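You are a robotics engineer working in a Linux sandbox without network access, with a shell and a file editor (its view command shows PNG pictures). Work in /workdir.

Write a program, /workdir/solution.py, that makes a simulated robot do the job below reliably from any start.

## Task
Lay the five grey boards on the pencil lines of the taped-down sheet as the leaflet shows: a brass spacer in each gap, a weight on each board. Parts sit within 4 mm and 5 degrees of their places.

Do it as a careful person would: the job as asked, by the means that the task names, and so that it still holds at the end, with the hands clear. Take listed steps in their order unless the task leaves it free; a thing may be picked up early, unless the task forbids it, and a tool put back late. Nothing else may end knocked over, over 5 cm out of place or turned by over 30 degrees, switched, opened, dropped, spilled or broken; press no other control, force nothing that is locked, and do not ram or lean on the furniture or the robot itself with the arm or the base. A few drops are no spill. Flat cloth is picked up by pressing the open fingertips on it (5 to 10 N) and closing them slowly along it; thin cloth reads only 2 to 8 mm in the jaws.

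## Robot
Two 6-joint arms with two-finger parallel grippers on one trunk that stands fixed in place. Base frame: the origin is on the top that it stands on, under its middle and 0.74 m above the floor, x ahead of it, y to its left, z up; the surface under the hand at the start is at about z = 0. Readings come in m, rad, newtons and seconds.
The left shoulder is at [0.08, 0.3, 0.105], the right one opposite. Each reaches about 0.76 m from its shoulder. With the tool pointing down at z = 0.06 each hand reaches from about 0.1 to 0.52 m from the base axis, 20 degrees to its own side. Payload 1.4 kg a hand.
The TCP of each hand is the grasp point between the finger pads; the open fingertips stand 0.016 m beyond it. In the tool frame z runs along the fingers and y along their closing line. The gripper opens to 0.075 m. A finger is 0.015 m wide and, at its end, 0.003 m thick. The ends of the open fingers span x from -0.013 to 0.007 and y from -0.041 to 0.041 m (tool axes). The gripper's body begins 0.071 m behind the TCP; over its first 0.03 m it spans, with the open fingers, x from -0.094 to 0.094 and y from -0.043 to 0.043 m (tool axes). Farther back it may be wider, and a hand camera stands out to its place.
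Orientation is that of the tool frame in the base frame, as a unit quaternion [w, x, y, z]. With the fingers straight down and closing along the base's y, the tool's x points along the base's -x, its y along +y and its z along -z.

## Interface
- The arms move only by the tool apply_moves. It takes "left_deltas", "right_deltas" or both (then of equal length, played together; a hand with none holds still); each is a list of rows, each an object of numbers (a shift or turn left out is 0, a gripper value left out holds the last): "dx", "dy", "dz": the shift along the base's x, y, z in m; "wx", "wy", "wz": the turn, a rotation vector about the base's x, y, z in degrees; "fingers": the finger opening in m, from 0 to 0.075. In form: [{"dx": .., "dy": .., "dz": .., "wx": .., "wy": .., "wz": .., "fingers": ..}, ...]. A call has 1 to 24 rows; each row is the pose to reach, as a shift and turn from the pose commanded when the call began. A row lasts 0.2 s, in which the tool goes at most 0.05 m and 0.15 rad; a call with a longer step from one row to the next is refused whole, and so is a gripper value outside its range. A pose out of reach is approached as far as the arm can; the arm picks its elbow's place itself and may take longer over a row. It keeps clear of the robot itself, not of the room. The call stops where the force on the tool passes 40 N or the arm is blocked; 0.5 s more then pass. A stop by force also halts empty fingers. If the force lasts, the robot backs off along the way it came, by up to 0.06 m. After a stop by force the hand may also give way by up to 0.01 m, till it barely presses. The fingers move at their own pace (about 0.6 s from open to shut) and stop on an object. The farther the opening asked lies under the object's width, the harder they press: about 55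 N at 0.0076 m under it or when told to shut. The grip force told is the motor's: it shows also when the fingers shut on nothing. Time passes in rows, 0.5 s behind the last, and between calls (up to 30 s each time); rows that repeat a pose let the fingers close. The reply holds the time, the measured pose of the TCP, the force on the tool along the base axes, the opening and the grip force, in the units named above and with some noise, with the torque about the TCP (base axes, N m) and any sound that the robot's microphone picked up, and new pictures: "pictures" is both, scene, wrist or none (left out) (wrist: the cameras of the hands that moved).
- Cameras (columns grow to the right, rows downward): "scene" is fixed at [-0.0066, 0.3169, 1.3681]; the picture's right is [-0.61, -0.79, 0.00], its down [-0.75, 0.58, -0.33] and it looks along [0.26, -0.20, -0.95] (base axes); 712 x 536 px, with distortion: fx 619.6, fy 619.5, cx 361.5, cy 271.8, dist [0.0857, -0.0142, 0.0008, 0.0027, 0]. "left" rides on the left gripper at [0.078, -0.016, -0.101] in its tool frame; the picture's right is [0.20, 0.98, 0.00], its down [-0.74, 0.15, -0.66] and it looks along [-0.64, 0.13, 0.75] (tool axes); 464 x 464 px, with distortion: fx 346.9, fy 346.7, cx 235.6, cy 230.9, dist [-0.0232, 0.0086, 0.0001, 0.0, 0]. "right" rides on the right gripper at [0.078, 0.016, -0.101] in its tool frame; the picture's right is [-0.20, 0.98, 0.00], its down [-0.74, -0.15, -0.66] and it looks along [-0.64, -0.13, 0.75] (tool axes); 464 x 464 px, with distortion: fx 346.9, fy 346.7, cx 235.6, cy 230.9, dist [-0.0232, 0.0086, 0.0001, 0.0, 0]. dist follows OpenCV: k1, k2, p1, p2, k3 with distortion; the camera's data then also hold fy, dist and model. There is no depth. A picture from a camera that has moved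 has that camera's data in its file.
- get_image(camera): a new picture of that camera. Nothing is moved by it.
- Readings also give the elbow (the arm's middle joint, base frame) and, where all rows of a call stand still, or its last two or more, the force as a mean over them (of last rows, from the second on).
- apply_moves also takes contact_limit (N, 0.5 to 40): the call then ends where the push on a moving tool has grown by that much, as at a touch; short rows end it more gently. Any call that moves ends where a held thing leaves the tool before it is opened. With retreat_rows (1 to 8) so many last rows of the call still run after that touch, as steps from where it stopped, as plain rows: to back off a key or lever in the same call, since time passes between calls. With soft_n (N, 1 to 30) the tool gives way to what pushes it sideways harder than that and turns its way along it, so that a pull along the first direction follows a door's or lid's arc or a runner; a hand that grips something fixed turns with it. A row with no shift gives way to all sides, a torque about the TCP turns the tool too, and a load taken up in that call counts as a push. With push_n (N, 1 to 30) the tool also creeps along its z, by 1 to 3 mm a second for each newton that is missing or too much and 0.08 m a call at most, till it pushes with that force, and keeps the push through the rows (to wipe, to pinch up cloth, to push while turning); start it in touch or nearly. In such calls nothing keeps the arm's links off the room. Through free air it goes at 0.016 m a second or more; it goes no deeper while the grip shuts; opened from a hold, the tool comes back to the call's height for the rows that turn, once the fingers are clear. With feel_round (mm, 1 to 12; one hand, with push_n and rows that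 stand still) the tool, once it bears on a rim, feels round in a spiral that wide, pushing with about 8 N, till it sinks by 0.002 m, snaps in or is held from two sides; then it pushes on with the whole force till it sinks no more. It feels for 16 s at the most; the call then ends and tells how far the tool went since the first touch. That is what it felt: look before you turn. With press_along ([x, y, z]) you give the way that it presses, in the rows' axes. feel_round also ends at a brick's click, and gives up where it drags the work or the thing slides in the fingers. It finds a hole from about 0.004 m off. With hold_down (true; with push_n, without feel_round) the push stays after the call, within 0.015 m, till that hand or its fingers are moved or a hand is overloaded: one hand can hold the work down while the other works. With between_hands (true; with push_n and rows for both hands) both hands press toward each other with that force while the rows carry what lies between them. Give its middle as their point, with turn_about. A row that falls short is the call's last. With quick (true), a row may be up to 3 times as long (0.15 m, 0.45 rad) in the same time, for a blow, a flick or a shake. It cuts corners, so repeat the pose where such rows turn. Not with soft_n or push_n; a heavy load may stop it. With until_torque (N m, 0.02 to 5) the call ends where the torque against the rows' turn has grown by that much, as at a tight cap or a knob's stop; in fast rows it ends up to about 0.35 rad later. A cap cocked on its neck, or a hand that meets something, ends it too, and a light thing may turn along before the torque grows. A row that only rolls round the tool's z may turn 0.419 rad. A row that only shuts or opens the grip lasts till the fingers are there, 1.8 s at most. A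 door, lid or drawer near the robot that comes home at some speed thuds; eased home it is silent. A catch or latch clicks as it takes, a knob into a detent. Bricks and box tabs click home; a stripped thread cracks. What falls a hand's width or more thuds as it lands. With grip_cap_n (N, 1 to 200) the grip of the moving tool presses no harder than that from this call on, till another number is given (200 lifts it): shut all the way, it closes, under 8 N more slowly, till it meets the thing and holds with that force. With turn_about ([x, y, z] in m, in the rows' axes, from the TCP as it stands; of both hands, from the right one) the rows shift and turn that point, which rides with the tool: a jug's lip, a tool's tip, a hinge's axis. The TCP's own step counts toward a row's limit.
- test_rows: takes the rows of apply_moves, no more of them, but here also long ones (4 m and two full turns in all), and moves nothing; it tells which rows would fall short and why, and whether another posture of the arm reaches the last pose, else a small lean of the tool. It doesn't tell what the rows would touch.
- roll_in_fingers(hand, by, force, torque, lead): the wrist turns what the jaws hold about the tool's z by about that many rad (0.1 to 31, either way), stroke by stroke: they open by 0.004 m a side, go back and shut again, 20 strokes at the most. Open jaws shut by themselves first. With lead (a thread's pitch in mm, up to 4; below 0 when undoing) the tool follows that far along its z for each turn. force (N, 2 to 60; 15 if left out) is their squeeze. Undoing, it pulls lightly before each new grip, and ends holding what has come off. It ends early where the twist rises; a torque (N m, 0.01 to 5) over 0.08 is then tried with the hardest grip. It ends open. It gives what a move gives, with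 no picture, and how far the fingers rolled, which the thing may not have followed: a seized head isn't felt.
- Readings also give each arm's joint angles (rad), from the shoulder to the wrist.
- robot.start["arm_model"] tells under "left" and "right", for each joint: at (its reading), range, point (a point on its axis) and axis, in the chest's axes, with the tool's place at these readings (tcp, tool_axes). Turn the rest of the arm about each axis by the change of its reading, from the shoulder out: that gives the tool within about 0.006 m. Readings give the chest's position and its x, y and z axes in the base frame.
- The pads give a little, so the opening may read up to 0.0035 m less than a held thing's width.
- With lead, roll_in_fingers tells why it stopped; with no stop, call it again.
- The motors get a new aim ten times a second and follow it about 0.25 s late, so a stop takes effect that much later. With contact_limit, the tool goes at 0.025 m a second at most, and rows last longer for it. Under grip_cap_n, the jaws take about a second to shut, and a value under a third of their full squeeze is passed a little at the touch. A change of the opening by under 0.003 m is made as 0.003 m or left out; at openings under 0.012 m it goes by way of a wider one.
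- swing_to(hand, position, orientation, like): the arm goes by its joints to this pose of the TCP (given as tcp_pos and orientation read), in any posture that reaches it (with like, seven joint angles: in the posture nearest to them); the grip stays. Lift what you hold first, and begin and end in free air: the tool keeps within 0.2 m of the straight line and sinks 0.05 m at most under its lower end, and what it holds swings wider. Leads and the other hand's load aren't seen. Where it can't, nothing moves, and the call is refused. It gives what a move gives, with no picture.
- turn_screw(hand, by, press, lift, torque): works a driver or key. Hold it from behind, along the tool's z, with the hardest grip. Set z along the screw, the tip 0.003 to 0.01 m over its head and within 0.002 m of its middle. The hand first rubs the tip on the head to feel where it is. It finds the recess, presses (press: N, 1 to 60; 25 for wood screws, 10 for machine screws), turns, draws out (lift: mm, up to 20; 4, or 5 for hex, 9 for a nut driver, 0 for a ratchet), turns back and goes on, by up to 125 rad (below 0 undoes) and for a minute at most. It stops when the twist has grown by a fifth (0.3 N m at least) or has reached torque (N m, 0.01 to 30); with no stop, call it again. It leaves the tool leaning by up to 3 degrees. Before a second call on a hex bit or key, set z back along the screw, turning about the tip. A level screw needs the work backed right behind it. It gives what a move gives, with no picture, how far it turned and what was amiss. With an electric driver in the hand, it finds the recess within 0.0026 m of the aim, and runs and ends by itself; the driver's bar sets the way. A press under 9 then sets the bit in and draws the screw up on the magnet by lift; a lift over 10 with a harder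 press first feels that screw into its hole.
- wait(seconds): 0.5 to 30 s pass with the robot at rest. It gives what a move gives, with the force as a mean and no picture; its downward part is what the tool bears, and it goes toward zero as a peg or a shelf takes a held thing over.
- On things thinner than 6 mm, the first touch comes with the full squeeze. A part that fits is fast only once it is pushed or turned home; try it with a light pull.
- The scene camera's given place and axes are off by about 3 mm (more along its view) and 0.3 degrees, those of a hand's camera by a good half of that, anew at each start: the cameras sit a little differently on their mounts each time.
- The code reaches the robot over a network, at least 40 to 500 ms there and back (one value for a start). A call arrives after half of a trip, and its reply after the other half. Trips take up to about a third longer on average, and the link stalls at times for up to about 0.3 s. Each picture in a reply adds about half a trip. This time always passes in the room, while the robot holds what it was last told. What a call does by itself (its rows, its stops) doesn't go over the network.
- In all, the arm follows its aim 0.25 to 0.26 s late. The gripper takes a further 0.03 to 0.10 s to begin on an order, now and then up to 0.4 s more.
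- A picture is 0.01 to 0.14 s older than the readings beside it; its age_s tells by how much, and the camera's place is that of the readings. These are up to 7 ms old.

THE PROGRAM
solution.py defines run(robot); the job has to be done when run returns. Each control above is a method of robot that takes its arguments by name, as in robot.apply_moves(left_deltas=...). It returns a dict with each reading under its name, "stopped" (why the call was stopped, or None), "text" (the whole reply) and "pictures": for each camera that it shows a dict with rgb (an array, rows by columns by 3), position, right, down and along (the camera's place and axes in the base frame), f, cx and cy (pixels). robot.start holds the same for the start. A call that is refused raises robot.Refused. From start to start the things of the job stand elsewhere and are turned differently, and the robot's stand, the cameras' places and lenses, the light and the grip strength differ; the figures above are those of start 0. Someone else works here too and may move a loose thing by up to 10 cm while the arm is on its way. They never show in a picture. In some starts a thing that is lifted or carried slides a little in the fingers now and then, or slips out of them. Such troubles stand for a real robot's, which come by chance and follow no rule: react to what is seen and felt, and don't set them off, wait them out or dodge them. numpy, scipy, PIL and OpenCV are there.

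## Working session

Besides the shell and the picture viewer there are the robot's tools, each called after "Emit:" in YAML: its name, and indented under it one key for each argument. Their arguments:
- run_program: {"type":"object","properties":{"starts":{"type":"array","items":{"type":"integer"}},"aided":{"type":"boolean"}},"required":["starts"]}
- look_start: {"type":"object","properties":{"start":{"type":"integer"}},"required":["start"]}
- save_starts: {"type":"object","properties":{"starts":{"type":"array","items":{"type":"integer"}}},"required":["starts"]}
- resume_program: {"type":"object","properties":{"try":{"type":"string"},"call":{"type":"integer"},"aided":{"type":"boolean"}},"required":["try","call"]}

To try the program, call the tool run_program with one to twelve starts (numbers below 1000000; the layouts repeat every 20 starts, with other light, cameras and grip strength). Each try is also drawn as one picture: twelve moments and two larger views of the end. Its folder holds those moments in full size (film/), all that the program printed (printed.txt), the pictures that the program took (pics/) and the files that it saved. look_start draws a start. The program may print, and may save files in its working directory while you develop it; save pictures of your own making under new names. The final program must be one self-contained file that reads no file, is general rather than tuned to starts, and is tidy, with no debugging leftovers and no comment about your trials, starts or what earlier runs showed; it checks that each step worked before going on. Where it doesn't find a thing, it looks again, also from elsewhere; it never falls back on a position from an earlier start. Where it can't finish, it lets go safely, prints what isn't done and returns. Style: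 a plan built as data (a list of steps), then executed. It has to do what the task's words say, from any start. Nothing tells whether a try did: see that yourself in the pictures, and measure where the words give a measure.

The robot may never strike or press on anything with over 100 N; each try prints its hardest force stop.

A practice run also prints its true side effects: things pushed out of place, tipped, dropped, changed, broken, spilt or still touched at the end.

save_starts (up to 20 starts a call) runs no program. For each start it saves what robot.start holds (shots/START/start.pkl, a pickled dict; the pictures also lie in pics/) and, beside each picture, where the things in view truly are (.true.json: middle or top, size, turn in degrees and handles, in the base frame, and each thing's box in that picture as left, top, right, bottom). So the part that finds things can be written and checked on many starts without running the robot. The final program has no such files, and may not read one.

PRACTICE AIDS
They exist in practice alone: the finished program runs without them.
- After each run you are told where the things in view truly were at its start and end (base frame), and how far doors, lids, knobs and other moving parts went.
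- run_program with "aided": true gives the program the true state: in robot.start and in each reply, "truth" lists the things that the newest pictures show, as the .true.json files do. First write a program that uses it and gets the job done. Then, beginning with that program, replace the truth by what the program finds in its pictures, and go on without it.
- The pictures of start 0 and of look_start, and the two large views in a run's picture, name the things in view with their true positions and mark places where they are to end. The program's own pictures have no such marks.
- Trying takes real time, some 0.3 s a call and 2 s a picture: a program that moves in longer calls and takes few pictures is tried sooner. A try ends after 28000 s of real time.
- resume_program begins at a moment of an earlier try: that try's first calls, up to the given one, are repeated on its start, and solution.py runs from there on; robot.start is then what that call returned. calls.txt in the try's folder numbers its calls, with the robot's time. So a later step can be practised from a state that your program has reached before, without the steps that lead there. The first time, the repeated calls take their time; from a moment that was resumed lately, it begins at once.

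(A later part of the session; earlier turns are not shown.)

```bash
cd /workdir && cat src/p1_geometry.py src/p2_arm.py
```

```text
"""Lay out the five boards of a box on the pencil lines, with spacers and weights.

The arms are first calibrated on the pencil lines, the table is surveyed with the hand
cameras, and then the leaflet's steps (see PLAN) are done and checked one by one.
All lengths are in metres and all poses are 4 x 4 matrices in the table's frame.
"""
import copy
import itertools
from collections import Counter
from contextlib import suppress
from dataclasses import dataclass
from functools import cached_property

import cv2
import numpy as np
from scipy import ndimage
from scipy.spatial import KDTree
from scipy.spatial.transform import Rotation

X, Y, Z = np.eye(3)
DEG, MM = np.pi / 180, 1e-3
DOWN = np.diag([-1.0, 1.0, -1.0])


class Trouble(Exception):
    """Something did not work as it was meant to."""


class NoWay(Trouble):
    """A move was not begun, as it would touch something."""


MISHAPS = (Trouble, ValueError, IndexError, cv2.error)  # odd pictures can upset the reckoning


# ---------------------------------------------------------------- poses

def turn(vector):
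    """Rotation matrices of rotation vectors."""
    vector = np.array(vector, float)
    return Rotation.from_rotvec(vector.reshape(-1, 3)).as_matrix().reshape(vector.shape + (3,))


def about(axis, angle):
    return turn(np.multiply.outer(angle, axis))


def pose(rotation=np.eye(3), place=(0, 0, 0)):
    place = np.asarray(place, float)
    result = np.zeros(np.broadcast_shapes(rotation.shape[:-2], place.shape[:-1]) + (4, 4))
    result[..., :3, :3], result[..., :3, 3], result[..., 3, 3] = rotation, place, 1
    return result


def shift(*place):
    return pose(place=place[0] if len(place) == 1 else place)


def inverse(frame):
    return np.linalg.inv(frame)


def carried(frame, points):
    """Points given in a frame, in the axes that the frame is given in."""
    return np.asarray(points) @ np.swapaxes(frame[..., :3, :3], -1, -2) + (
        frame[:3, 3] if frame.ndim == 2 else frame[..., None, :3, 3])


def difference(to, start):
    """Turn and shift (six numbers) that lead from one pose to another."""
    rotation = to[..., :3, :3] @ np.swapaxes(start[..., :3, :3], -1, -2)
    vector = Rotation.from_matrix(rotation.reshape(-1, 3, 3)).as_rotvec()
    return np.concatenate([vector.reshape(rotation.shape[:-1]),
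                           to[..., :3, 3] - start[..., :3, 3]], axis=-1)


def nudged(frame, step):
    """The pose after a turn about its own origin and a shift."""
    return pose(turn(step[..., :3]) @ frame[..., :3, :3], frame[..., :3, 3] + step[..., 3:])


def line(start, end, step):
    """Poses that lead straight from one to another, at most a step apart."""
    way = difference(end, start)
    count = int(max(length(way[3:]) / step, length(way[:3]) / (5 * step))) + 1
    return nudged(start, np.outer(np.arange(1, count + 1) / count, way))


def turned(frame, pivot, rotation):
    """The pose after a turn about a point."""
    return shift(pivot) @ pose(rotation) @ shift(-pivot) @ frame


def length(vector):
    return np.linalg.norm(vector, axis=-1)


def unit(vector):
    return vector / (length(vector)[..., None] + 1e-12)


def from_segment(points, start, end):
    """How far points lie from a straight stretch."""
    way = end - start
    share = np.clip(((points - start) * way).sum(-1) / length(way) ** 2, 0, 1)
    return length(points - start - share[..., None] * way)


def grid(*axes):
    """All combinations of the given values, one in a row."""
    return np.stack(np.meshgrid(*axes, indexing="ij"), axis=-1).reshape(-1, len(axes))


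# ---------------------------------------------------------------- the arms

JOINT_LOW = np.array([-2.583, -1.536, 0.3, -1.536, 0.035, -2.059])
JOINT_HIGH = np.array([3.019, 2.059, 3.054, 1.536, 3.107, 2.059])
SHOULDER = np.array([0.02, 0, 0.105])
UPPER_ARM, FOREARM, WRIST_LINK = 0.264, np.array([0.245, 0, 0.06]), 0.074
WRIST_TO_TCP = np.array([0.044, 0, 0.1663])
LINK_MASSES = (1.4, 1.0, 0.45, 0.4, 0.7)
WIDEST = 0.075
HOME = np.array([0, 25, 75, 80, 90, 0]) * DEG  # here the readings tell the true place of the tool

# Ways in which the true arm differs from its readings: usual value and spread.
ARM_ERRORS = {
    "offset": (np.zeros(6), np.array([1, 0.5, 0.5, 2.5, 2, 3.5]) * DEG),
    "flex": (np.array([0, 0.045, 0.11, 0.2, 0.13, 0]) * DEG,
             np.array([0.001, 0.03, 0.04, 0.1, 0.1, 0.1]) * DEG),
    "play": (np.array([0, 0.18, 0, 0.03, 0.1, 0.04]) * DEG,
             np.array([0.001, 0.1, 0.05, 0.06, 0.06, 0.05]) * DEG),
    "lag": (np.array([-0.07, 0, -0.01, -0.02, 0, -0.035]) * DEG, np.full(6, 0.03 * DEG)),
    "stand": (np.array([-0.1 * DEG, -0.7 * DEG, 0, 0, 0, 0]),
              np.array([0.3 * DEG, 0.45 * DEG, 0.01 * DEG, 7 * MM, 7 * MM, 3 * MM])),
    "mount": (np.zeros(6), np.array([0.18 * DEG] * 3 + [1.5 * MM, 1.5 * MM, 2.2 * MM])),
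}
USUAL_ERRORS, ERROR_SPREAD = (np.array(column) for column in zip(*ARM_ERRORS.values()))
SIGHTING_NOISE = np.array([0.12 * DEG] * 3 + [0.45 * MM] * 3)
# How far (rad) a joint's aim leads before the joint breaks loose, and its N m per rad.
STICTION = np.array([3, 7, 6, 4.5, 5, 7]) * 1e-3
STIFFNESS = np.array([80, 80, 80, 40, 10, 10])


def forward(side, joints):
    """Tool pose, joint places and joint axes of an arm, reckoned from its foot."""
    swing = about(Z, -side * joints[..., 0])
    pitches = np.cumsum(joints[..., 1:4] - [0, np.pi / 2, np.pi / 2], axis=-1)
    upper, fore, link = (swing @ about(Y, pitches[..., i]) for i in range(3))
    shoulder = swing @ SHOULDER
    elbow = shoulder + UPPER_ARM * upper[..., 2]
    knuckle = elbow + fore @ FOREARM
    wrist = knuckle - WRIST_LINK * link[..., 2]
    hand = (link @ about(X, side * (joints[..., 4] - np.pi / 2))
            @ about(Z, side * joints[..., 5]) @ DOWN)
    places = np.stack([shoulder, shoulder, elbow, knuckle, wrist, wrist], axis=-2)
    axes = np.stack([-side * swing[..., 2], swing[..., 1], swing[..., 1], swing[..., 1],
                     side * link[..., 0], -side * hand[..., 2]], axis=-2)
    return pose(hand, wrist + hand @ WRIST_TO_TCP), places, axes


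def backward(side, tool):
    """Joint angles for tool poses, and how much stretch of the arm they leave."""
    wrist = tool[..., :3, 3] - tool[..., :3, :3] @ WRIST_TO_TCP - SHOULDER[2] * Z
    bearing = np.arctan2(wrist[..., 1], wrist[..., 0])
    hand = about(Z, -bearing) @ tool[..., :3, :3] @ DOWN
    pitch = np.arctan2(hand[..., 0, 2], hand[..., 2, 2])
    out = length(wrist[..., :2]) - SHOULDER[0] + WRIST_LINK * np.sin(pitch)
    up = wrist[..., 2] + WRIST_LINK * np.cos(pitch)
    span, a, b = np.hypot(out, up), UPPER_ARM, length(FOREARM)
    shoulder = np.arctan2(out, up) - np.arccos(
        np.clip((a * a + span * span - b * b) / (2 * a * span), -1, 1))
    elbow = np.arctan2(FOREARM[2], FOREARM[0]) + np.arccos(
        np.clip((span * span - a * a - b * b) / (2 * a * b), -1, 1))
    joints = np.stack([-side * bearing, shoulder, elbow, pitch + np.pi - shoulder - elbow,
                       np.pi / 2 - side * np.arcsin(np.clip(hand[..., 1, 2], -1, 1)),
                       side * np.arctan2(hand[..., 1, 0], hand[..., 1, 1])], axis=-1)
    return joints, a + b - span


def bent(side, joints, bend):
    """The joints after a change, of 0.15 rad at most, that moves the tool as `bend` would."""
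    target, change = bend @ forward(side, joints)[0], 0
    for _ in range(3):
        tool, places, axes = forward(side, joints + change)
        slopes = np.concatenate([axes, np.cross(axes, tool[..., None, :3, 3] - places)], axis=-1)
        normal = slopes @ np.swapaxes(slopes, -1, -2) + 1e-4 * np.eye(6)
        change += np.linalg.solve(normal, slopes @ difference(target, tool)[..., None])[..., 0]
        change *= 0.15 / np.maximum(np.abs(change).max(-1, keepdims=True), 0.15)
    return joints + change


def gravity_torques(side, joints, load):
    tool, places, axes = forward(side, joints)
    middles = [(places[..., i, :] + places[..., i + 1, :]) / 2 for i in (1, 2, 3)]
    middles += [places[..., 4, :], places[..., 5, :] + tool[..., :3, :3] @ [0.012, 0, 0.07],
                tool[..., :3, 3]]
    torques = np.zeros(joints.shape)
    for last, (mass, middle) in enumerate(zip(LINK_MASSES + (load,), middles), start=2):
        moment = np.cross(middle[..., None, :] - places, -9.81 * mass * Z)
        torques[..., :last] += (moment * axes).sum(-1)[..., :last]
    return torques


def camera_pose(picture):
    axes = np.array([picture["right"], picture["down"], picture["along"]]).T
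    return pose(Rotation.from_matrix(axes).as_matrix(), picture["position"])


class Arm:
    """One arm. It takes and gives true poses, and makes up for the friction in its joints."""

    def __init__(self, robot, name):
        self.robot, self.name = robot, name
        self.side = 1 if name == "left" else -1
        self.foot = shift(0.06, 0.3 * self.side, 0)
        self.errors, self.sightings = USUAL_ERRORS.copy(), []
        self.doubt = np.diag(ERROR_SPREAD.ravel() ** 2)
        self.trim = np.zeros(6)
        self.holding = self.held = None  # a thing, and its pose in the tool frame
        self.white = self.sight = None  # the paper's colour, and the camera's field, in its pictures
        self.read(robot.start)
        self.nominal_mount = (inverse(self.foot @ forward(self.side, self.joints)[0])
                              @ camera_pose(robot.start["pictures"][name]))

    def read(self, reply, aim=None):
        w, x, y, z = reply[self.name + "_orientation"]
        tool = pose(Rotation.from_quat([x, y, z, w]).as_matrix(), reply[self.name + "_tcp_pos"])
        self.aim, self.width = aim, reply[self.name + "_width"]
        self.note(tool)

    def note(self, reading):
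        """Take in the tool's pose as the motors tell it."""
        self.joints = backward(self.side, inverse(self.foot) @ reading)[0]
        self.aim = self.joints if self.aim is None else self.aim
        self.tool = self.tool_at(self.joints, self.aim - self.joints)
        if self.holding:
            self.holding.pose = self.tool @ self.held

    @property
    def load(self):
        return self.holding.kind.mass if self.holding else 0.0

    # From readings to true poses and back.

    def true_joints(self, joints, push, errors):
        """Where the joints truly stand at some readings; `push` is how far their aims lead."""
        offset, flex, play, lag, stand = errors[:5]

        def slackened(joints, load):
            torques = gravity_torques(self.side, joints, load)
            return joints + offset + flex * torques + play * np.tanh(torques / 0.05)

        lean = pose(turn(stand[:3]))
        back = forward(self.side, HOME)[0] - lean @ forward(self.side, slackened(HOME, 0))[0]
        return bent(self.side, slackened(joints, self.load) + lag * np.tanh(push / 1e-3),
                    shift(back[:3, 3]) @ lean)

    def stand(self, errors):
        return shift(errors[4, 3:]) @ self.foot

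    def tool_at(self, joints, push=0.0, errors=None):
        errors = self.errors if errors is None else errors
        return self.stand(errors) @ forward(self.side, self.true_joints(joints, push, errors))[0]

    def mount(self, errors=None):
        """The camera's pose in the tool frame."""
        return nudged(self.nominal_mount, (self.errors if errors is None else errors)[5])

    def solve(self, tool):
        """Joint readings for true tool poses, and how far (rad) each keeps from a limit."""
        def leeway(joints):
            return np.minimum(joints - JOINT_LOW, JOINT_HIGH - joints).min(-1)

        true, stretch = backward(self.side, inverse(self.stand(self.errors)) @ tool)
        joints = true - self.errors[0]
        near = (stretch > 0) & (leeway(joints) > -0.2)
        for _ in range(4 * near.any()):
            joints[near] += true[near] - self.true_joints(joints[near], 0.0, self.errors)
        return joints, np.minimum(leeway(joints), 8 * stretch)

    def camera_at(self, joints, push, errors):
        return self.tool_at(joints, push, errors) @ self.mount(errors)

    def calibrate(self, camera):
        """Take in that the camera is now seen to have this true pose."""
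        self.sightings.append((self.joints, self.aim - self.joints, camera))
        joints, pushes, cameras = (np.array(column) for column in zip(*self.sightings))
        ahead = shift(0, 0, 0.15)

        def misfit(scaled):
            errors = USUAL_ERRORS + scaled.reshape(-1, 6) * ERROR_SPREAD
            reckoned = self.camera_at(joints, pushes, errors)
            return (difference(reckoned @ ahead, cameras @ ahead) / SIGHTING_NOISE).ravel()

        scaled = ((self.errors - USUAL_ERRORS) / ERROR_SPREAD).ravel()
        ones = np.eye(scaled.size)
        for _ in range(3):
            now = misfit(scaled)
            slopes = np.array([misfit(scaled + 1e-3 * one) - now for one in ones]).T / 1e-3
            weights = 1 / (1 + (now / 3) ** 2) if len(joints) > 5 else np.ones(now.size)
            certainty = slopes.T * weights @ slopes + ones
            scaled = scaled - np.linalg.solve(certainty, slopes.T * weights @ now + scaled)
        self.errors = USUAL_ERRORS + scaled.reshape(-1, 6) * ERROR_SPREAD
        self.doubt = np.linalg.inv(certainty) * np.outer(ERROR_SPREAD, ERROR_SPREAD)
        self.tool = self.tool_at(self.joints, self.aim - self.joints)

    # Moving.

    def send(self, aims, fingers=None, step=0.04, **options):
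        """Command the joints through these aims, in rows that are short enough."""
        rows, last = [], self.aim
        for aim in aims:
            for count in itertools.count(1):
                part = np.linspace(last, aim, count + 1)
                tools = forward(self.side, part)[0]
                steps = difference(tools[1:], tools[:-1])
                if length(steps[:, 3:]).max() < step and length(steps[:, :3]).max() < 0.14:
                    break
            rows += list(part[1:])
            last = aim
        for first in range(0, len(rows), 24):
            part = np.array(rows[first:first + 24])
            steps = difference(forward(self.side, part)[0], forward(self.side, self.aim)[0])
            names = ("wx", "wy", "wz", "dx", "dy", "dz")
            deltas = [dict(zip(names, (row / ([DEG] * 3 + [1] * 3)).tolist())) for row in steps]
            if fingers is not None:
                deltas = [dict(row, fingers=float(fingers)) for row in deltas]
            try:
                reply = self.robot.apply_moves(**{self.name + "_deltas": deltas}, **options)
            except self.robot.Refused as refusal:
                raise Trouble(f"a move of the {self.name} arm was refused ({refusal})") from None
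            stopped = reply["stopped"] or ("out of reach" in reply["text"] and "out of reach")
            self.read(reply, None if stopped else part[-1])
            if stopped:
                raise Trouble(f"the {self.name} arm stopped short ({stopped})")

    def sag(self, joints):
        """How far the joints' aims have to lead to bear the load."""
        torques = gravity_torques(self.side, joints, 0) - gravity_torques(self.side, joints, self.load)
        return torques / STIFFNESS + self.trim

    def follow(self, path, **options):
        """Pass through joint readings; each joint's aim leads by its friction."""
        path = np.array(path)
        leads = STICTION / 2 * np.tanh(np.diff(path, axis=0, prepend=[self.joints]) / 2e-3)
        self.send(path + leads + self.sag(path), **options)

    def postures(self, tools):
        joints, room = self.solve(np.asarray(tools))
        if room.min() < 0.005:
            raise Trouble(f"the {self.name} arm cannot reach there")
        return joints

    def glide(self, tool, step=0.012, **options):
        """Move the tool in a straight line."""
        self.follow(self.postures(line(self.tool, tool, step)), **options)

    def ease(self, tools, shake=1.8, rest=8, **options):
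        """Move through poses while a fading shake keeps the joints from sticking."""
        path = self.postures([*tools, *[tools[-1]] * rest])
        rows = np.arange(len(path))
        sizes = np.interp(rows, [len(path) - rest - 2, len(path) - 2, len(path) - 1], [shake, 0.5, 0])
        shakes = np.outer(sizes * (-1) ** rows, STICTION * [1, 1, 1, -1, 1, 1])
        self.send(path + shakes + self.sag(path), **options)

    def settle(self, tool, within=1.5 * MM, **options):
        """Come to rest at a pose in free air, and learn what the aims need for that."""
        for _ in range(4):
            self.ease(line(self.tool, tool, 0.008), **options)
            miss = length(difference(tool, self.tool)[3:])
            if miss < 0.012:
                self.trim = np.clip(self.trim + 0.6 * (self.postures(tool) - self.joints), -0.03, 0.03)
            if miss < within:
                break
        if miss > within + 4 * MM:
            self.trim = np.zeros(6)
            raise Trouble(f"the {self.name} hand is held up by something")

    def grip(self, fingers, **options):
        self.send([self.aim] * 2, fingers=fingers, **options)

    def relax(self):
        """Stop pressing on whatever the tool touches."""
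        self.send([self.joints + self.trim])
```

```bash
cd /workdir && cat src/p3_room.py; sed -n 1,150p src/p5_things.py
```

```text
# ---------------------------------------------------------------- shapes

@dataclass
class Solid:
    """An upright box or cylinder in a thing's frame; `size` is x, y (or diameter) and height."""
    size: tuple
    bottom: float = 0.0
    round: bool = False
    stuff: str = ""
    bevel: float = 0.0

    @cached_property
    def corners(self):
        x, y, height = self.size
        ring = (about(Z, np.arange(24) * 15 * DEG) @ X * x / 2 if self.round
                else grid([-x / 2, x / 2], [-y / 2, y / 2], [0]))
        return np.vstack([ring + self.bottom * Z, ring + (self.bottom + height) * Z])

    @cached_property
    def kernel(self):
        """The corners of what is left when the surface is taken off as deep as the bevel."""
        return Solid(np.array(self.size) - 2 * self.bevel, self.bottom + self.bevel, self.round).corners

    def distance(self, points):
        beyond = np.abs(points - (self.bottom + self.size[2] / 2) * Z) - np.array(self.size) / 2
        if self.round:
            beyond[..., :2] = (length(points[..., :2]) - self.size[0] / 2)[..., None] - [0, 1]
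        return length(np.maximum(beyond, 0)) + np.minimum(beyond.max(-1), 0)


# Cross-sections of a finger: tool z, inner and outer face (from the pad), back and front edge.
FINGER = np.array([[16, 0, 3.2, -7.5, 6.5], [-13, 0.5, 8.5, -25, 6.5],
                   [-50, 3, 27, -68, 6], [-66, 4, 28, -88, 6]]) * MM
# Balls round the rest of the hand: tool x, y, z and radius.
HAND_BALLS = np.vstack([
    grid([-0.079, -0.056, -0.032, -0.009], np.linspace(-0.035, 0.035, 4), [-0.083], [0.016]),
    grid([-0.044], [0], [-0.115, -0.145, -0.175], [0.036]),
    [[0.02, 0, -0.112, 0.02], [0.05, 0, -0.112, 0.02]],
    grid([0.086], [-0.016, 0.016], [-0.11], [0.022])])


def fingertips(tool, width):
    """The corners of the two fingertips."""
    return carried(tool, grid(FINGER[0, 3:], [-width / 2 - FINGER[0, 2], width / 2 + FINGER[0, 2]], FINGER[0, :1]))


def finger_hulls(width):
    """Corners of convex pieces that make up the two fingers."""
    for sign in (-1, 1):
        sections = [grid([back, front], sign * (width / 2 + np.array([inner, outer])), [z])
                    for z, inner, outer, back, front in FINGER]
        yield from (np.vstack(pair) for pair in zip(sections, sections[1:]))


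def hand_balls(width, stations=(16, 7, -3, -13, -25, -37, -50, -66)):
    """Balls (x, y, z, radius) on the hand; the farther from the tips, the more margin."""
    balls = [HAND_BALLS]
    for z in np.array(stations) * MM:
        inner, outer, back, front = (np.interp(-z, -FINGER[:, 0], c) for c in FINGER.T[1:])
        across = np.linspace(back, front, int((front - back) / 0.016) + 2)
        faces = width / 2 + np.array([inner, outer])
        balls.append(grid(across, np.r_[-faces, faces], [z], [0.04 * (FINGER[0, 0] - z)]))
    return np.vstack(balls)


def balls_on(hulls):
    """Points (x, y, z, 0) on the corners of hulls and midway between them."""
    corners = [hull[::len(hull) // 16 + 1] for hull in hulls]
    points = np.vstack([(hull[:, None] + hull)[np.triu_indices(len(hull))] / 2 for hull in corners])
    cells = np.unique(np.rint(points / 0.012), axis=0, return_index=True)[1]
    return np.c_[points[cells], np.zeros(len(cells))]


# ---------------------------------------------------------------- the room

SHEET_HEIGHT, PAPER, MAT = 0.012, 0.29, 0.32
MAT_BLOCK = Solid((MAT, MAT, 0.1), -0.1)
# The table's edges as seen from the sheet; walls and shelves may stand at the far and left ones.
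TABLE_NEAR, TABLE_FAR, TABLE_LEFT = -0.44, 0.375, 0.55
WALL_BLOCK = Solid((2, 2, 2), -1)
STAND_POST = Solid((0.08, 0.08, 1.4), round=True)
ARM_COLUMN = Solid((0.11, 0.11, 0.15), round=True)
CELL, ROOM_CORNER, ROOM_CELLS = 0.01, np.array([-0.15, -0.75, 0.055]), (105, 151, 30)
LOW_CLUTTER, TALL_CLUTTER = 0.13, 0.3
FIXTURES = 0.04  # holders and racks up to this high may stand anywhere on the table
TOUCH = 1000


class Room:
    """What the arms have to keep clear of: known things, and space not yet seen to be free."""

    def __init__(self, sheet, arms, white=None):
        self.sheet, self.things = sheet, []
        self.white = white  # the paper's colour in the scene camera's pictures
        self.fixed = [(sheet, MAT_BLOCK), (np.eye(4), STAND_POST)]
        self.fixed += [(sheet @ shift(TABLE_FAR + 1, 0, 0), WALL_BLOCK),
                       (sheet @ shift(0, TABLE_LEFT + 1.02, 0), WALL_BLOCK)]
        self.fixed += [(arm.foot, ARM_COLUMN) for arm in arms]
        cells = ROOM_CORNER + CELL * grid(*map(np.arange, ROOM_CELLS))
        beyond = carried(inverse(sheet), cells)[:, 0] > MAT / 2
        low = cells[:, 2] < np.where(beyond, TALL_CLUTTER, LOW_CLUTTER)
        self.full = (low & (self.ground(cells) == 0)).reshape(ROOM_CELLS)

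    def ground(self, points):
        """The height of the table or the sheet under points."""
        return SHEET_HEIGHT * (np.abs(carried(inverse(self.sheet), points)[..., :2]).max(-1) < MAT / 2)

    def clear_away(self, free):
        """Take cells out of the unseen space, and with them all that would float above them."""
        self.full[self.full] = ~free
        self.full = np.logical_and.accumulate(self.full, axis=2)
        self.__dict__.pop("depth", None)

    @property
    def unseen(self):
        return ROOM_CORNER + CELL * np.argwhere(self.full)

    @cached_property
    def depth(self):
        """How deep each cell lies in unseen space (below zero: how far from it)."""
        return CELL * np.where(self.full, ndimage.distance_transform_edt(self.full) - 0.5,
                               0.5 - ndimage.distance_transform_edt(~self.full))

    def clearance(self, points, ignore=None):
        """How far points keep from the table and from all that is known."""
        solids = self.fixed + [(thing.pose, solid) for thing in self.things
                               if thing is not ignore for solid in thing.kind.solids]
        least = points[..., 2].copy()
        low, high = points.min(-2), points.max(-2)
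        for frame, solid in solids:
            place = frame[:3, 3]
            near = length(place - np.clip(place, low, high)) < length(solid.size) + 0.06
            away = solid.distance(carried(inverse(frame), points[near]))
            least[near] = np.minimum(least[near], away)
        return least

    def intrusion(self, points, radii):
        """How far sets of balls reach into unseen space, with a margin."""
        cells = np.moveaxis((points - ROOM_CORNER) / CELL, -1, 0)
        depth = ndimage.map_coordinates(self.depth, cells, order=1, mode="nearest")
        under = np.maximum(ROOM_CORNER[2] - 0.03 - points[..., 2], 0)
        return np.maximum(depth - under + radii + 0.006, 0).max(-1)

    def risk(self, arm, joints, width, load=None, ignore=None, margin=0.02, floor=0.0):
        """A cost for each of some postures; it is over TOUCH where the arm would touch something."""
        balls = hand_balls(width) if load is None else np.vstack([hand_balls(width), load])
        tools, places, _ = forward(arm.side, arm.true_joints(joints, 0.0, arm.errors))
        places = carried(arm.stand(arm.errors), places)
        shoulder, elbow, knuckle, wrist = (places[:, None, i] for i in (1, 2, 3, 4))
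        points = carried(arm.stand(arm.errors) @ tools, balls[:, :3])
        other_arm = carried(arm.foot, forward(arm.side, rest_posture(arm))[1][1:3]) * [1, -1, 1]
        arms = np.minimum(from_segment(points, shoulder, elbow) - 0.028,
                          from_segment(points, *other_arm) - 0.05) - balls[:, 3]
        forearm = knuckle + np.linspace(0, 1, 6)[:, None] * (elbow - knuckle)
        arms = np.hstack([arms, from_segment(np.hstack([forearm, wrist]), *other_arm) - 0.115])
        points, radii = np.hstack([points, forearm]), np.r_[balls[:, 3], [0.04] * 6]
        away = self.clearance(points, ignore) - radii
        tips = np.r_[balls[:, 2] > -0.02, [False] * 6]
        gaps = np.stack([away[:, tips].min(1) / (0.4 * margin), away[:, ~tips].min(1) / margin,
                         arms.min(1) / 0.05])
        over_fixtures = np.r_[balls[:, 2] < -0.045, [True] * 6] & (self.ground(points) == 0)
        lowness = np.maximum(np.maximum(floor, FIXTURES * over_fixtures) + radii - points[..., 2], 0).max(1)
        return ([20, 20, 40] @ np.clip(1 - gaps, 0, 2) ** 2 + TOUCH * (gaps.min(0) < 0)
                + 1000 * (self.intrusion(points, radii) + lowness))


# ---------------------------------------------------------------- ways through the room

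TUCKED = np.array([-26, 111, 85, 90, 0]) * DEG  # drawn in like this, an arm swings past the post


def raised(arm, joints, rise):
    """A posture above this one; the tool tilts and draws in as far as reach demands."""
    tool = arm.tool_at(joints)
    out = unit((tool[:3, 3] - arm.foot[:3, 3]) * [1, 1, 0])
    tilt, back = grid(np.arange(0, 61, 6) * DEG, np.arange(0, 0.16, 0.02)).T
    steps = np.hstack([np.outer(tilt, np.cross(out, Z)), rise * Z - np.outer(back, out)])
    postures, room = arm.solve(nudged(tool, steps))
    return postures[np.argmin(tilt + 8 * back + 100 * (room < 0.05))] if room.max() > 0.05 else joints


def best_way(room, arm, goal, width):
    """The lowest clear path of joint readings to a posture, and its cost."""
    load = balls_on(arm.holding.hulls(inverse(arm.tool))) if arm.holding else None
    ends = np.array([arm.joints, goal])
    heights = arm.tool_at(ends)[:, 2, 3]

    def risk(joints):
        return room.risk(arm, joints, width, load, arm.holding, floor=0.05)

    at_ends, options = risk(ends), []
    for level in (0, 0.085, 0.115, 0.15, 0.2, 0.26, 0.33):
        if level and level <= heights.min():
            continue
        above = [raised(arm, joints, level - height) if level > height else joints
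                 for joints, height in zip(ends, heights)]
        for detour in ([], [rest_posture(arm, 20 * DEG)], [[end[0], *TUCKED] for end in ends]):
            corners = np.array([ends[0], above[0], *detour, above[1], goal])
            samples = np.vstack([np.linspace(a, b, int(np.abs(b - a).max() / 0.04) + 2)
                                 for a, b in zip(corners, corners[1:])])
            risks = risk(samples)
            excused = at_ends * np.exp(-(length(samples[:, None] - ends) / 0.25) ** 4)
            excess = np.maximum(risks - excused.max(1), 0).max()
            steps = length(np.diff(corners, axis=0))
            options.append((excess + risks.mean() + 10 * level + 5 * len(detour), corners[1:][steps > 0]))
            if excess < 5:
                break
        if options[-1][0] < 10 * level + 1:
            break
    return min(options, key=lambda option: option[0])


def travel(room, arm, goal, fingers=None):
    cost, path = best_way(room, arm, goal, max(arm.width, fingers or 0))
    if cost > 0.9 * TOUCH:
        raise NoWay(f"the {arm.name} arm has no clear way")
    if len(path):
        arm.trim = arm.trim / 2
        arm.follow(path, fingers=fingers)


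def rest_posture(arm, bearing=75 * DEG):
    """The arm drawn in, with the hand high and turned out to its own side."""
    outward = about(Z, bearing * arm.side)
    return backward(arm.side, pose(outward @ about(Y, -25 * DEG) @ DOWN, outward @ [0.2, 0, 0.23]))[0]


# ---------------------------------------------------------------- the things

@dataclass(eq=False)
class Kind:
    """A sort of thing: its shape, and the poses in which it may rest over a spot of the table."""
    name: str
    solids: list
    mass: float
    rests: list
    symmetries: np.ndarray

    @property
    def stuff(self):
        return self.solids[0].stuff

    @cached_property
    def core(self):
        """Points well inside the parts that are made of the thing's main stuff."""
        shares = grid(*[np.linspace(-0.4, 0.4, n) for n in (4, 3, 2)])
        return np.vstack([
            shares * solid.size * ([0.75, 0.75, 1] if solid.round else 1) + solid.corners.mean(0)
            for solid in self.solids if solid.stuff == self.stuff])


@dataclass(eq=False)
class Thing:
    """`measured`: seen closely since it was last touched; `laid`: and found to lie well."""
    kind: Kind
    pose: np.ndarray
    laid: bool = False
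    measured: bool = False

    @property
    def middle(self):
        return carried(self.pose, self.kind.core.mean(0))

    @property
    def flat(self):
        return self.kind.stuff == "card" and abs(self.pose[2, 2]) > 0.95

    def hulls(self, frame=np.eye(4)):
        return [carried(frame @ self.pose, solid.corners) for solid in self.kind.solids]


def resting(solids, rotation, height=0.0):
    """The pose in which a turned shape stands over the origin."""
    corners = np.vstack([solid.corners for solid in solids]) @ rotation.T
    middle = solids[0].corners.mean(0) @ rotation.T
    return pose(rotation, [-middle[0], -middle[1], height - corners[:, 2].min()])


def board_kind(name, x, y, rests):
    solids = [Solid((x, y, BOARD), -BOARD / 2, stuff="card")]
    return Kind(name, solids, 0.02, [resting(solids, *rest) for rest in rests],
                pose(turn(np.pi * np.array([0 * X, X, Y, Z]))))


def weight_kind(name, diameter, mass):
    solids = [Solid((diameter, diameter, 0.0256), 0, True, "iron", 0.7 * MM),
              Solid((0.0177, 0.0177, 0.0089), 0.0346, True, "brass", 0.5 * MM),
              Solid((0.01, 0.01, 0.009), 0.0256, True)]
    return Kind(name, solids, mass, [resting(solids, about(X, tilt * DEG)) for tilt in (0, 90)],
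                pose(about(Z, np.arange(0, 360, 10) * DEG)))


def spacer_kind():
    solids = [Solid((0.0257, 0.0113, 0.0187), 0.004, stuff="brass", bevel=1.2 * MM),
              Solid((0.07, 0.0218, 0.0023), 0.002, stuff="brass", bevel=0.8 * MM),
              Solid((0.07, 0.0054, 0.002), 0, stuff="brass")]
    leans = [0 * X, 0.5 * X, 0.3 * Y, 105 * DEG * X]
    return Kind("spacer", solids, 0.08, [resting(solids, turn(lean)) for lean in leans],
                pose(about(Z, np.array([0, np.pi]))))


FLAT, HOLDER_HEIGHT = np.eye(3), 0.025
FLOOR = board_kind("floor board", *FLOOR_SIZE, [(about(X, 90 * DEG), 0.006), (FLAT, 0)])
LONG_WALL = board_kind("long wall", FLOOR_SIZE[0], WALL_HEIGHT, [(FLAT, 0.02), (FLAT, 0)])
SHORT_WALL = board_kind("short wall", FLOOR_SIZE[1], WALL_HEIGHT, [(FLAT, 0.02), (FLAT, 0)])
LARGE_WEIGHT = weight_kind("large weight", 0.0515, 0.43)
SMALL_WEIGHT = weight_kind("small weight", 0.0294, 0.16)
SPACER = spacer_kind()
WALLS = [LONG_WALL, SHORT_WALL]
FAMILIES = [[LARGE_WEIGHT, SMALL_WEIGHT], [SPACER], WALLS, [FLOOR]]


def by_face(kind, frame):
    """Whether a thing is known by the face that it shows: lying boards are, as their rims are dim."""
    return kind.stuff == "card" and abs(frame[2, 2]) > 0.3


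def outline(view, kind, frame, spacing=5.0):
    """Points on a thing's outline in a view: for each stuff the points and outward normals."""
    rims, found = [], {}
    for solid in kind.solids:
        corners = solid.kernel
        if by_face(kind, frame):
            corners = corners[4:] if (view.place - frame[:3, 3]) @ frame[:3, 2] > 0 else corners[:4]
        corners = carried(frame, corners)
        pixels = view.project(corners)
        order = cv2.convexHull(pixels.astype(np.float32), returnPoints=False).ravel()
        order = np.r_[order, order[0]]
        sides = np.diff(pixels[order], axis=0)
        rims.append((solid, corners[order], pixels[order], unit(sides)[:, ::-1] * [1, -1],
                     np.r_[0, np.cumsum(length(sides))]))
    lowest = HOLDER_HEIGHT if kind is FLOOR and not by_face(kind, frame) else -np.inf
    for solid, corners, pixels, normals, run in (rim for rim in rims if rim[0].stuff):
        stations = np.linspace(0, run[-1], int(np.clip(run[-1] / spacing, 16, 90)), endpoint=False)
        stations += stations[1] / 2
        normals = normals[np.clip(np.searchsorted(run, stations) - 1, 0, len(normals) - 1)]
        points = np.stack([np.interp(stations, run, column) for column in corners.T], -1)
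        points += solid.bevel * normals @ view.camera[:3, :2].T
        spots, shown = view.project(points), points[:, 2] > lowest
        for other, _, rim, outward, _ in rims:
            if other is not solid and other.stuff != "iron":
                beyond = ((spots[:, None] - rim[:-1]) * outward).sum(-1).max(1)
                shown &= beyond > view.pixels_for(other.bevel, frame[:3, 3]) - 0.1
        found.setdefault(solid.stuff, []).append(np.c_[points, normals][shown])
    return {stuff: np.vstack(rows) for stuff, rows in found.items()}


def seek_edges(view, stuff, pixels, normals, reach, innermost):
    """How far out along the normals a stuff ends, whether it does so, and where that can be seen."""
    offsets = np.arange(-reach - 4, reach + 4.1, 0.5 if reach < 5 else 1.0)
    scan = pixels[:, None] + offsets[:, None] * normals[:, None]
    span, rows = round(3 / (offsets[1] - offsets[0])), np.arange(len(pixels))
    free = ndimage.minimum_filter1d(view.on(view.free, scan), span + 1, axis=1)
    inside = np.cumsum(view.on(view.stuff[stuff], scan), axis=1) / span
    fall = np.zeros(inside.shape)
    fall[:, span:-span] = 2 * inside[:, span:-span] - inside[:, :-2 * span] - inside[:, 2 * span:]
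    best = (fall * free - 0.4 * np.abs(offsets) / (reach + 4)).argmax(1)
    found, seen = (fall * free)[rows, best] > 0.45, free[:, len(offsets) // 2]
    if reach >= 5:
        return offsets[best] + 0.5, found, seen
    along = normals[:, None, ::-1] * [1, -1]
    colours = np.mean([sample(view.smooth, scan + k * along) for k in (-1.2, 0, 1.2)], axis=0)
    change = length(ndimage.gaussian_filter1d(colours, 1.2, axis=1, order=1, mode="nearest"))
    change *= np.abs(offsets - offsets[best, None]) < (5 if innermost else 3)
    if innermost:
        crest = (change >= ndimage.maximum_filter1d(change, 3, axis=1)) & (change > 0.013)
        best, found = crest.argmax(1), found & crest.any(1)
    else:
        best = change.argmax(1)
    best = np.clip(best, 1, len(offsets) - 2)
    before, top, after = (change[rows, best + k] for k in (-1, 0, 1))
    fine = np.clip(0.5 * (after - before) / (2 * top - before - after + 1e-9), -1, 1)
    return offsets[best] + 0.5 * fine, found, seen


def outline_misses(view, kind, frame, reach, pivot):
    """For a thing's outline in a view: slopes, misses in pixels, found and seen."""
```

```bash
cd /workdir && cat t81.py; cat dl.py | head -80; sed -n 150,338p src/p5_things.py
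```

```text
from dl import *
job=jobat('024_start150',421); room=job.room; th=job.loose(SPACER)[0]; G=GRIPS[SPACER]
print('sheet',room.sheet[:3,3],'local',carried(inverse(room.sheet),th.middle))
for arm in job.arms:
    for i,g in enumerate(G[-14:]):
        for S in SPACER.symmetries:
            tl=th.pose@S@g.tool
            if tl[2,2]>-0.3: continue
            j,s=arm.solve(tl[None]); b=hand_balls(g.opening); P=carried(tl,b[:,:3]); c=room.clearance(P,th)-b[:,3]; k=c.argmin()
            if s[0]>0.01: print(arm.name,i,'z',tl[:3,2].round(2),'slack',s.round(2),'risk',room.risk(arm,j,g.opening,ignore=th).round(),'clear %.0f'%(c[k]*1e3),(b[k,:3]*1e3).round(),(carried(inverse(room.sheet),P[k])*1e3).round())
print(len(G),[g.width for g in G[-14:]])
v=rview('024_start150',157); w=rview('024_start150',158)
cv2.imwrite('v/a.png',np.hstack([overlay(x,[th],th.middle,130,2) for x in (v,w)])[...,::-1])
import pickle,glob,json,time,sys
for _f in sorted(glob.glob('/workdir/src/p*.py')): exec(compile(open(_f).read(),_f,'exec'))
import lib0
from lib0 import sheetof
from plot import scatter
np.set_printoptions(precision=2,suppress=True,linewidth=170)
def alltruth(n):
    out=[]
    for f in glob.glob(f'/workdir/shots/{n%20}/pics/*.true.json'):
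        for t in json.load(open(f))['things']:
            if not any(o['name']==t['name'] and length(np.array(o['centre'])-t['centre'])<0.004 for o in out): out.append(t)
    return out
SHEETS=[(.375,.06),(.375,.16),(.375,.16),(.375,.16),(.325,.01),(.375,.26),(.225,.16),(.325,.21),(.375,.06),(.375,.06),(.375,.01),(.375,.26),(.375,.06),(.375,.26),(.375,.16),(.375,.06),(.275,.11),(.275,.21),(.325,.06),(.375,.26)]
def toworld(sheet,n): return sheet@inverse(shift(*SHEETS[n%20],SHEET_HEIGHT))
def mkview(e,white=None):
    p=dict(e['picture'],rgb=cv2.imdecode(e['picture']['rgb'],1)); v=View(p,e['camera'],e['white'] if white is None else white,e['hand']); v.tag=e['tag']; v.name=e['name']; v.e=e; return v
class FakeRobot:
    def __init__(s,n): s.start=pickle.load(open(f'/workdir/shots/{n%20}/start.pkl','rb'))
def mkarms(n,d=None):
    arms=[Arm(FakeRobot(n),k) for k in('left','right')]
    for a in arms:
        if d and a.name in d: a.errors=d[a.name]['errors']; a.nominal_mount=d[a.name]['mount']; a.white=d[a.name]['white']
    return arms
def loadrun(run):
    d=pickle.load(open(f'/workdir/runs/{run}/data.pkl','rb')); n=int(run.split('start')[1]); V=[]
    for e in d['views']:
        if e['tag']=='cal': continue
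        v=mkview(e)
        if e['name']=='scene': v=mkview(e,paper_white(v,d['sheet'])); v.doubt=0.005
        V.append(v)
    W=toworld(d['sheet'],n); T=alltruth(n)
    for t in T: t['at']=carried(W,t['centre'])
    return d,V,T
def show(v,gamma=0.75): return (255*np.clip(v.smooth*0.9,0,1)**gamma).astype(np.uint8)
RUNS=[f'007_start{n}' for n in (0,1,3,5,10,11,12,13,16,18)]
KN={'grey floor board':FLOOR,'long wall board':LONG_WALL,'short wall board':SHORT_WALL,'brass spacer':SPACER,'large iron weight':LARGE_WEIGHT,'small iron weight':SMALL_WEIGHT}
KK={k.name:k for k in KN.values()}
def bbmid(th):
    c=np.vstack([s.corners for s in th.kind.solids]); return carried(th.pose,(c.min(0)+c.max(0))/2)
def overlay(v,things,ctr=None,half=60,z=3,col=(255,0,0)):
    c=np.array([232,232.]) if ctr is None else v.project(ctr); x0,y0=(c-half).round()
    A=np.array([[z,0,(-x0+.5)*z-.5],[0,z,(-y0+.5)*z-.5]]); im=cv2.warpAffine(show(v),A,(int(2*half*z),)*2,flags=cv2.INTER_CUBIC)
    for th in things:
        for st,rows in outline(v,th.kind,th.pose,2).items():
            for u in v.project(rows[:,:3])@A[:,:2].T+A[:,2]: cv2.circle(im,tuple(np.rint(u*16).astype(int)),14,col,-1,cv2.LINE_AA,4)
    return im
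def compare(things,T):
    used=set(); out=[]
    for t in T:
        if t['name'] not in KN: continue
        c=[th for th in things if th.kind is KN[t['name']] and length(bbmid(th)-t['at'])<0.03]
        if not c: out.append(f"MISS {t['name']} {t['centre']}"); continue
        th=c[0]; used.add(th); e=(bbmid(th)-t['at'])*1e3; tilt=np.degrees(np.arccos(min(1,abs(th.pose[2,2]) if th.kind.stuff=='card' else th.pose[2,2])))
        if length(e)>4 or abs(tilt-t['tilt'])>8: out.append(f"{th.kind.name} {e.round(1)} {round(tilt)} {t['tilt']}")
    for th in things:
        if th not in used: out.append(f"EXTRA {th.kind.name} {(th.middle*1e3).round()}")
    return '; '.join(out)
def heightmap(room,things=()):
    h=np.zeros(ROOM_CELLS[:2]); ij=np.rint((room.unseen-ROOM_CORNER)/CELL).astype(int); np.maximum.at(h,(ij[:,0],ij[:,1]),room.unseen[:,2])
    im=cv2.applyColorMap(np.clip(h/0.3*255,0,255).astype(np.uint8),cv2.COLORMAP_TURBO)[::-1,::-1,::-1]; im=cv2.resize(im,None,fx=3,fy=3,interpolation=cv2.INTER_NEAREST).copy()
    px=lambda P:np.rint(np.c_[(ROOM_CELLS[1]-.5-(P[:,1]-ROOM_CORNER[1])/CELL)*3,(ROOM_CELLS[0]-.5-(P[:,0]-ROOM_CORNER[0])/CELL)*3]).astype(np.int32)
    cv2.polylines(im,[px(carried(room.sheet,rectangle(MAT,MAT)))],True,(255,255,255))
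    for th in room.things: cv2.polylines(im,[cv2.convexHull(px(np.vstack(th.hulls())))],True,(255,255,0))
    return im
def runtruth(d,upto=10**9):
    out=[]
    for e in d['views'][:upto]:
        for t in e['truth'] or []:
            if not any(o['name']==t['name'] and length(np.array(o['centre'])-t['centre'])<0.004 for o in out): out.append(dict(t))
    return out
def firstsurvey(run):
    d=pickle.load(open(f'/workdir/runs/{run}/data.pkl','rb')); n=int(run.split('start')[1]); E=d['views']
    i0=max(i for i,e in enumerate(E) if e['tag']=='calibrate')+1; i1=i0+1
    while i1<len(E) and E[i1]['tag']=='look_round': i1+=1
    sc=mkview(E[i0]); sc=mkview(E[i0],paper_white(sc,d['sheet'])); sc.doubt=0.005
    T=runtruth(d,i1); W=toworld(d['sheet'],n)
    for t in T: t['at']=carried(W,t['centre'])
    V=[mkview(e) for e in E[i0+1:i1]]
    for i,v in enumerate(V): v.index=i0+1+i
    return d,sc,V,T
    """For a thing's outline in a view: slopes, misses in pixels, found and seen."""
    parts = []
    for stuff, rows in outline(view, kind, frame).items():
        points, normals = rows[:, :3], rows[:, 3:]
        edges = seek_edges(view, stuff, view.project(points), normals, reach, by_face(kind, frame))
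        parts.append((view.slopes(points, normals, pivot), *edges))
    return [np.concatenate(column) for column in zip(*parts)]


def trusted(misses, found, reach):
    """Weights for misses that were sought so many pixels far; large ones count little."""
    scale = max(0.4 * reach, 0.8)
    return found / (1 + (misses / scale) ** 2) ** 2 / scale ** 2 / 2


def fit(thing, views, spread, reach=0.012, pivot=None):
    """Where a thing's outline fits views best, and the share of it that they bear out.

    It is sought up to `reach` away, and each view may be shifted by about its doubt.
    """
    start = shift(thing.pose[:3, 3] if pivot is None else pivot)
    body = inverse(start) @ thing.pose

    def misses_in(frame, radius, offsets):
        for view, offset in zip(views, np.reshape(offsets, (-1, 3))):
            pixels, moved = max(view.pixels_for(radius, frame[:3, 3]), 2.0), shift(offset) @ frame
            yield pixels, *outline_misses(view, thing.kind, moved @ body, round(pixels), moved[:3, 3])

    def measure(frame, radius, *offsets):
        parts = []
        for own, result in zip(np.eye(len(views)), misses_in(frame, radius, offsets)):
            pixels, slopes, misses, found, _ = result
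            parts.append((np.hstack([slopes, np.kron(own, slopes[:, 3:])]), misses,
                          trusted(misses, found, pixels)))
        return [np.concatenate(column) for column in zip(*parts)]

    radii = [reach * share for share in (1, 1, 0.7, 0.5, 0.3, 0.2, 0.1)] + [0, 0]
    doubts = np.repeat([view.doubt for view in views], 3)
    frame, offsets = refine(start, measure, np.r_[spread, doubts], radii)
    borne, in_sight = 0, 0.1
    for view, (_, _, misses, found, seen) in zip(views, misses_in(frame, 0, offsets)):
        scale = 0.9 + view.pixels_for(0.5 * MM, frame[:3, 3])
        borne += (found * seen * np.exp(-(misses / scale) ** 2 / 2)).mean()
        in_sight += seen.mean()
    return frame @ body, borne / in_sight


def rest_spread(kind, height=0.004):
    """How far a thing that was roughly found may be turned and shifted."""
    tilt = 0.3 if kind is SPACER else 0.03
    return np.array([tilt, tilt, 0.3, 0.02, 0.02, height])


def unblocked(room, views, thing):
    """The views without what covers a thing, or would merge with it from behind."""
    def hinders(view, other):
        if other.flat or thing.flat:
            return not other.flat
        nearer = length(other.middle - view.place) < length(thing.middle - view.place)
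        return nearer or other.kind.stuff in [solid.stuff for solid in thing.kind.solids]

    others = [other for other in room.things if other is not thing]
    return [view.past([other for other in others if hinders(view, other)]) for view in views]


def best_views(room, views, thing, count=3):
    """The nearest views that show most of a thing."""
    core = carried(thing.pose, thing.kind.core)
    views = unblocked(room, [view for view in views if view.shows(core).mean() > 0.4], thing)
    worth = np.array([view.shows(core).mean() / length(view.place - thing.middle) for view in views])
    return [views[i] for i in np.argsort(-worth)[:count] if views[i].shows(core).mean() > 0.4]


def covered(views, kind, points):
    """The share of some points on which a view shows a kind's stuff, summed over views."""
    return sum(view.shows(points, view.stuff[kind.stuff]).mean(-1) for view in views)


def likest(family, frame, views):
    """The thing of a family that fits best about a pose, and how well; in doubt a wall is short."""
    fits = [(*fit(Thing(kind, frame), views, rest_spread(kind)), kind) for kind in family]
    frame, borne, kind = max(fits, key=lambda entry: entry[1] - 0.05 * (entry[2] is LONG_WALL))
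    return Thing(kind, frame), borne


def identify(room, family, spot, views):
    """The thing of a family that best explains the views near a spot, and how well it does."""
    span = 0.012 if family[0].stuff != "card" else 0.036
    base = spot * [1, 1, 0] + room.ground(spot) * Z
    shifts = pose(place=base + grid(*[np.linspace(-span, span, 7)] * 2, [0]))
    yaws = pose(about(Z, np.arange(0, 360, 15) * DEG))
    tries = []
    for kind in family:
        rests = kind.rests[1:] if kind.stuff == "card" and base[2] else kind.rests
        for rank, rest in enumerate(rests):
            turns = yaws[:1 if kind.solids[0].round else 12] if rest[2, 2] > 0.999 else yaws
            frames = shifts[:, None] @ turns @ rest
            shares = covered(views, kind, carried(frames, kind.core))
            shares -= length(frames[..., :2, 3] - spot[:2])
            if kind.stuff == "card":
                shares -= 0.7 * covered(views, kind, carried(frames, 1.5 * kind.core))
            for column in np.argsort(-shares.max(0))[:2]:
                guess = Thing(kind, frames[shares[:, column].argmax(), column])
                frame, borne = fit(guess, views, rest_spread(kind))
                tries.append((frame, borne - 0.03 * (rank > 0)))
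    return likest(family, max(tries, key=lambda entry: entry[1])[0], views)


def detect(room, family, views, spots):
    """Add to the room the things of a family that views show near some spots."""
    kind = family[0]
    xs, ys = (np.arange(column.min() - 0.04, column.max() + 0.04, 0.004) for column in spots.T[:2])
    points = grid(xs, ys, [0]).reshape(len(xs), len(ys), 3)
    wanted = KDTree(spots).query(points)[0] < 0.045
    points[..., 2] = room.ground(points) + carried(kind.rests[0], kind.core.mean(0))[2]
    votes, voters = np.zeros(points.shape[:2]), np.full(points.shape[:2], 3.0)
    for view in views:
        view = view.past([thing for thing in room.things
                          if thing.kind.stuff == kind.stuff or not thing.flat])
        pixels = view.project(points)
        say = view.on(view.free, pixels) / length(points - view.place) ** 2
        votes += say * view.on(view.stuff[kind.stuff], pixels)
        voters += say
    votes = wanted * ndimage.gaussian_filter(votes / voters, 3 if kind.stuff == "card" else 1.2)
    for _ in range(16):
        peak = np.unravel_index(votes.argmax(), votes.shape)
        if votes[peak] < 0.3:
            break
        spot = points[peak]
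        votes[length(points - spot) < (0.045 if kind.stuff == "card" else 0.022)] = 0
        near = [view for view in views if view.shows(spot, view.stuff[kind.stuff])]
        near = best_views(room, near, Thing(kind, shift(spot * [1, 1, 0]) @ kind.rests[0]))
        if not near:
            continue
        thing, borne = identify(room, family, spot, near)
        on_table = carried(inverse(room.sheet), thing.middle)[1] < TABLE_LEFT
        sure = borne > (0.6 if kind.stuff == "card" else 0.52)
        if sure and on_table and not any(overlap(thing, other) for other in room.things):
            room.things.append(thing)
            for solid in thing.kind.solids:
                votes[solid.distance(carried(inverse(thing.pose), points)) < 0.012] = 0


def overlap(thing, other):
    """Whether two things are too much in one place to be both there."""
    core = carried(inverse(other.pose) @ thing.pose, thing.kind.core)
    away = np.min([solid.distance(core) for solid in other.kind.solids], axis=0)
    return (away < (0.008 if thing.kind.stuff == other.kind.stuff else 0)).mean() > 0.3


def take_stock(room, views, spots):
    """Bring the room's things up to date with views of the region round some spots.

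    A laid part that seems to have moved is only marked, to be measured closely.
    """
    for thing in list(room.things):
        near = best_views(room, views, thing)
        if not near or length(spots - thing.middle * [1, 1, 0]).min() > 0.04:
            continue
        frame, borne = fit(thing, near, rest_spread(thing.kind, 0.002) / 2, 0.008)
        if thing.laid:
            corners = thing.kind.solids[0].corners * (not thing.kind.solids[0].round)
            moved = length((carried(frame, corners) - carried(thing.pose, corners))[:, :2]).max()
            thing.laid = thing.measured = borne > 0.45 and moved < 1.8 * MM
        elif borne < 0.5 or thing.kind in WALLS and likest(WALLS, frame, near)[0].kind is not thing.kind:
            room.things.remove(thing)
        else:
            thing.pose, thing.measured = frame, False
    for family in 2 * FAMILIES:  # what is found at first explains what hides the rest
        detect(room, family, views, spots)
    for thing in room.things:
        local = carried(inverse(thing.pose), room.unseen)
        room.clear_away(thing.kind.solids[0].distance(local) < 0.035)
    for view in views:
        carve(room, view)


def carve(room, view):
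    """Mark as free the space through which a view shows the table or something low on it."""
    parts = ndimage.binary_dilation(view.stuff["wood"] | view.stuff["brass"] | view.stuff["iron"], iterations=3)
    hulls = [carried(room.sheet, rectangle(MAT, MAT))]
    hulls += [hull for thing in room.things for hull in thing.hulls() if hull[:, 2].max() < 0.06]
    low = view.stuff["table"] | parts | view.shadow(hulls, 4)
    low = (cv2.medianBlur(low.astype(np.uint8), 3) > 0) & view.free
    cells = room.unseen
    inside = view.on(ndimage.distance_transform_edt(low), view.project(cells))
    room.clear_away(inside > view.pixels_for(0.005 + view.doubt, cells))
```

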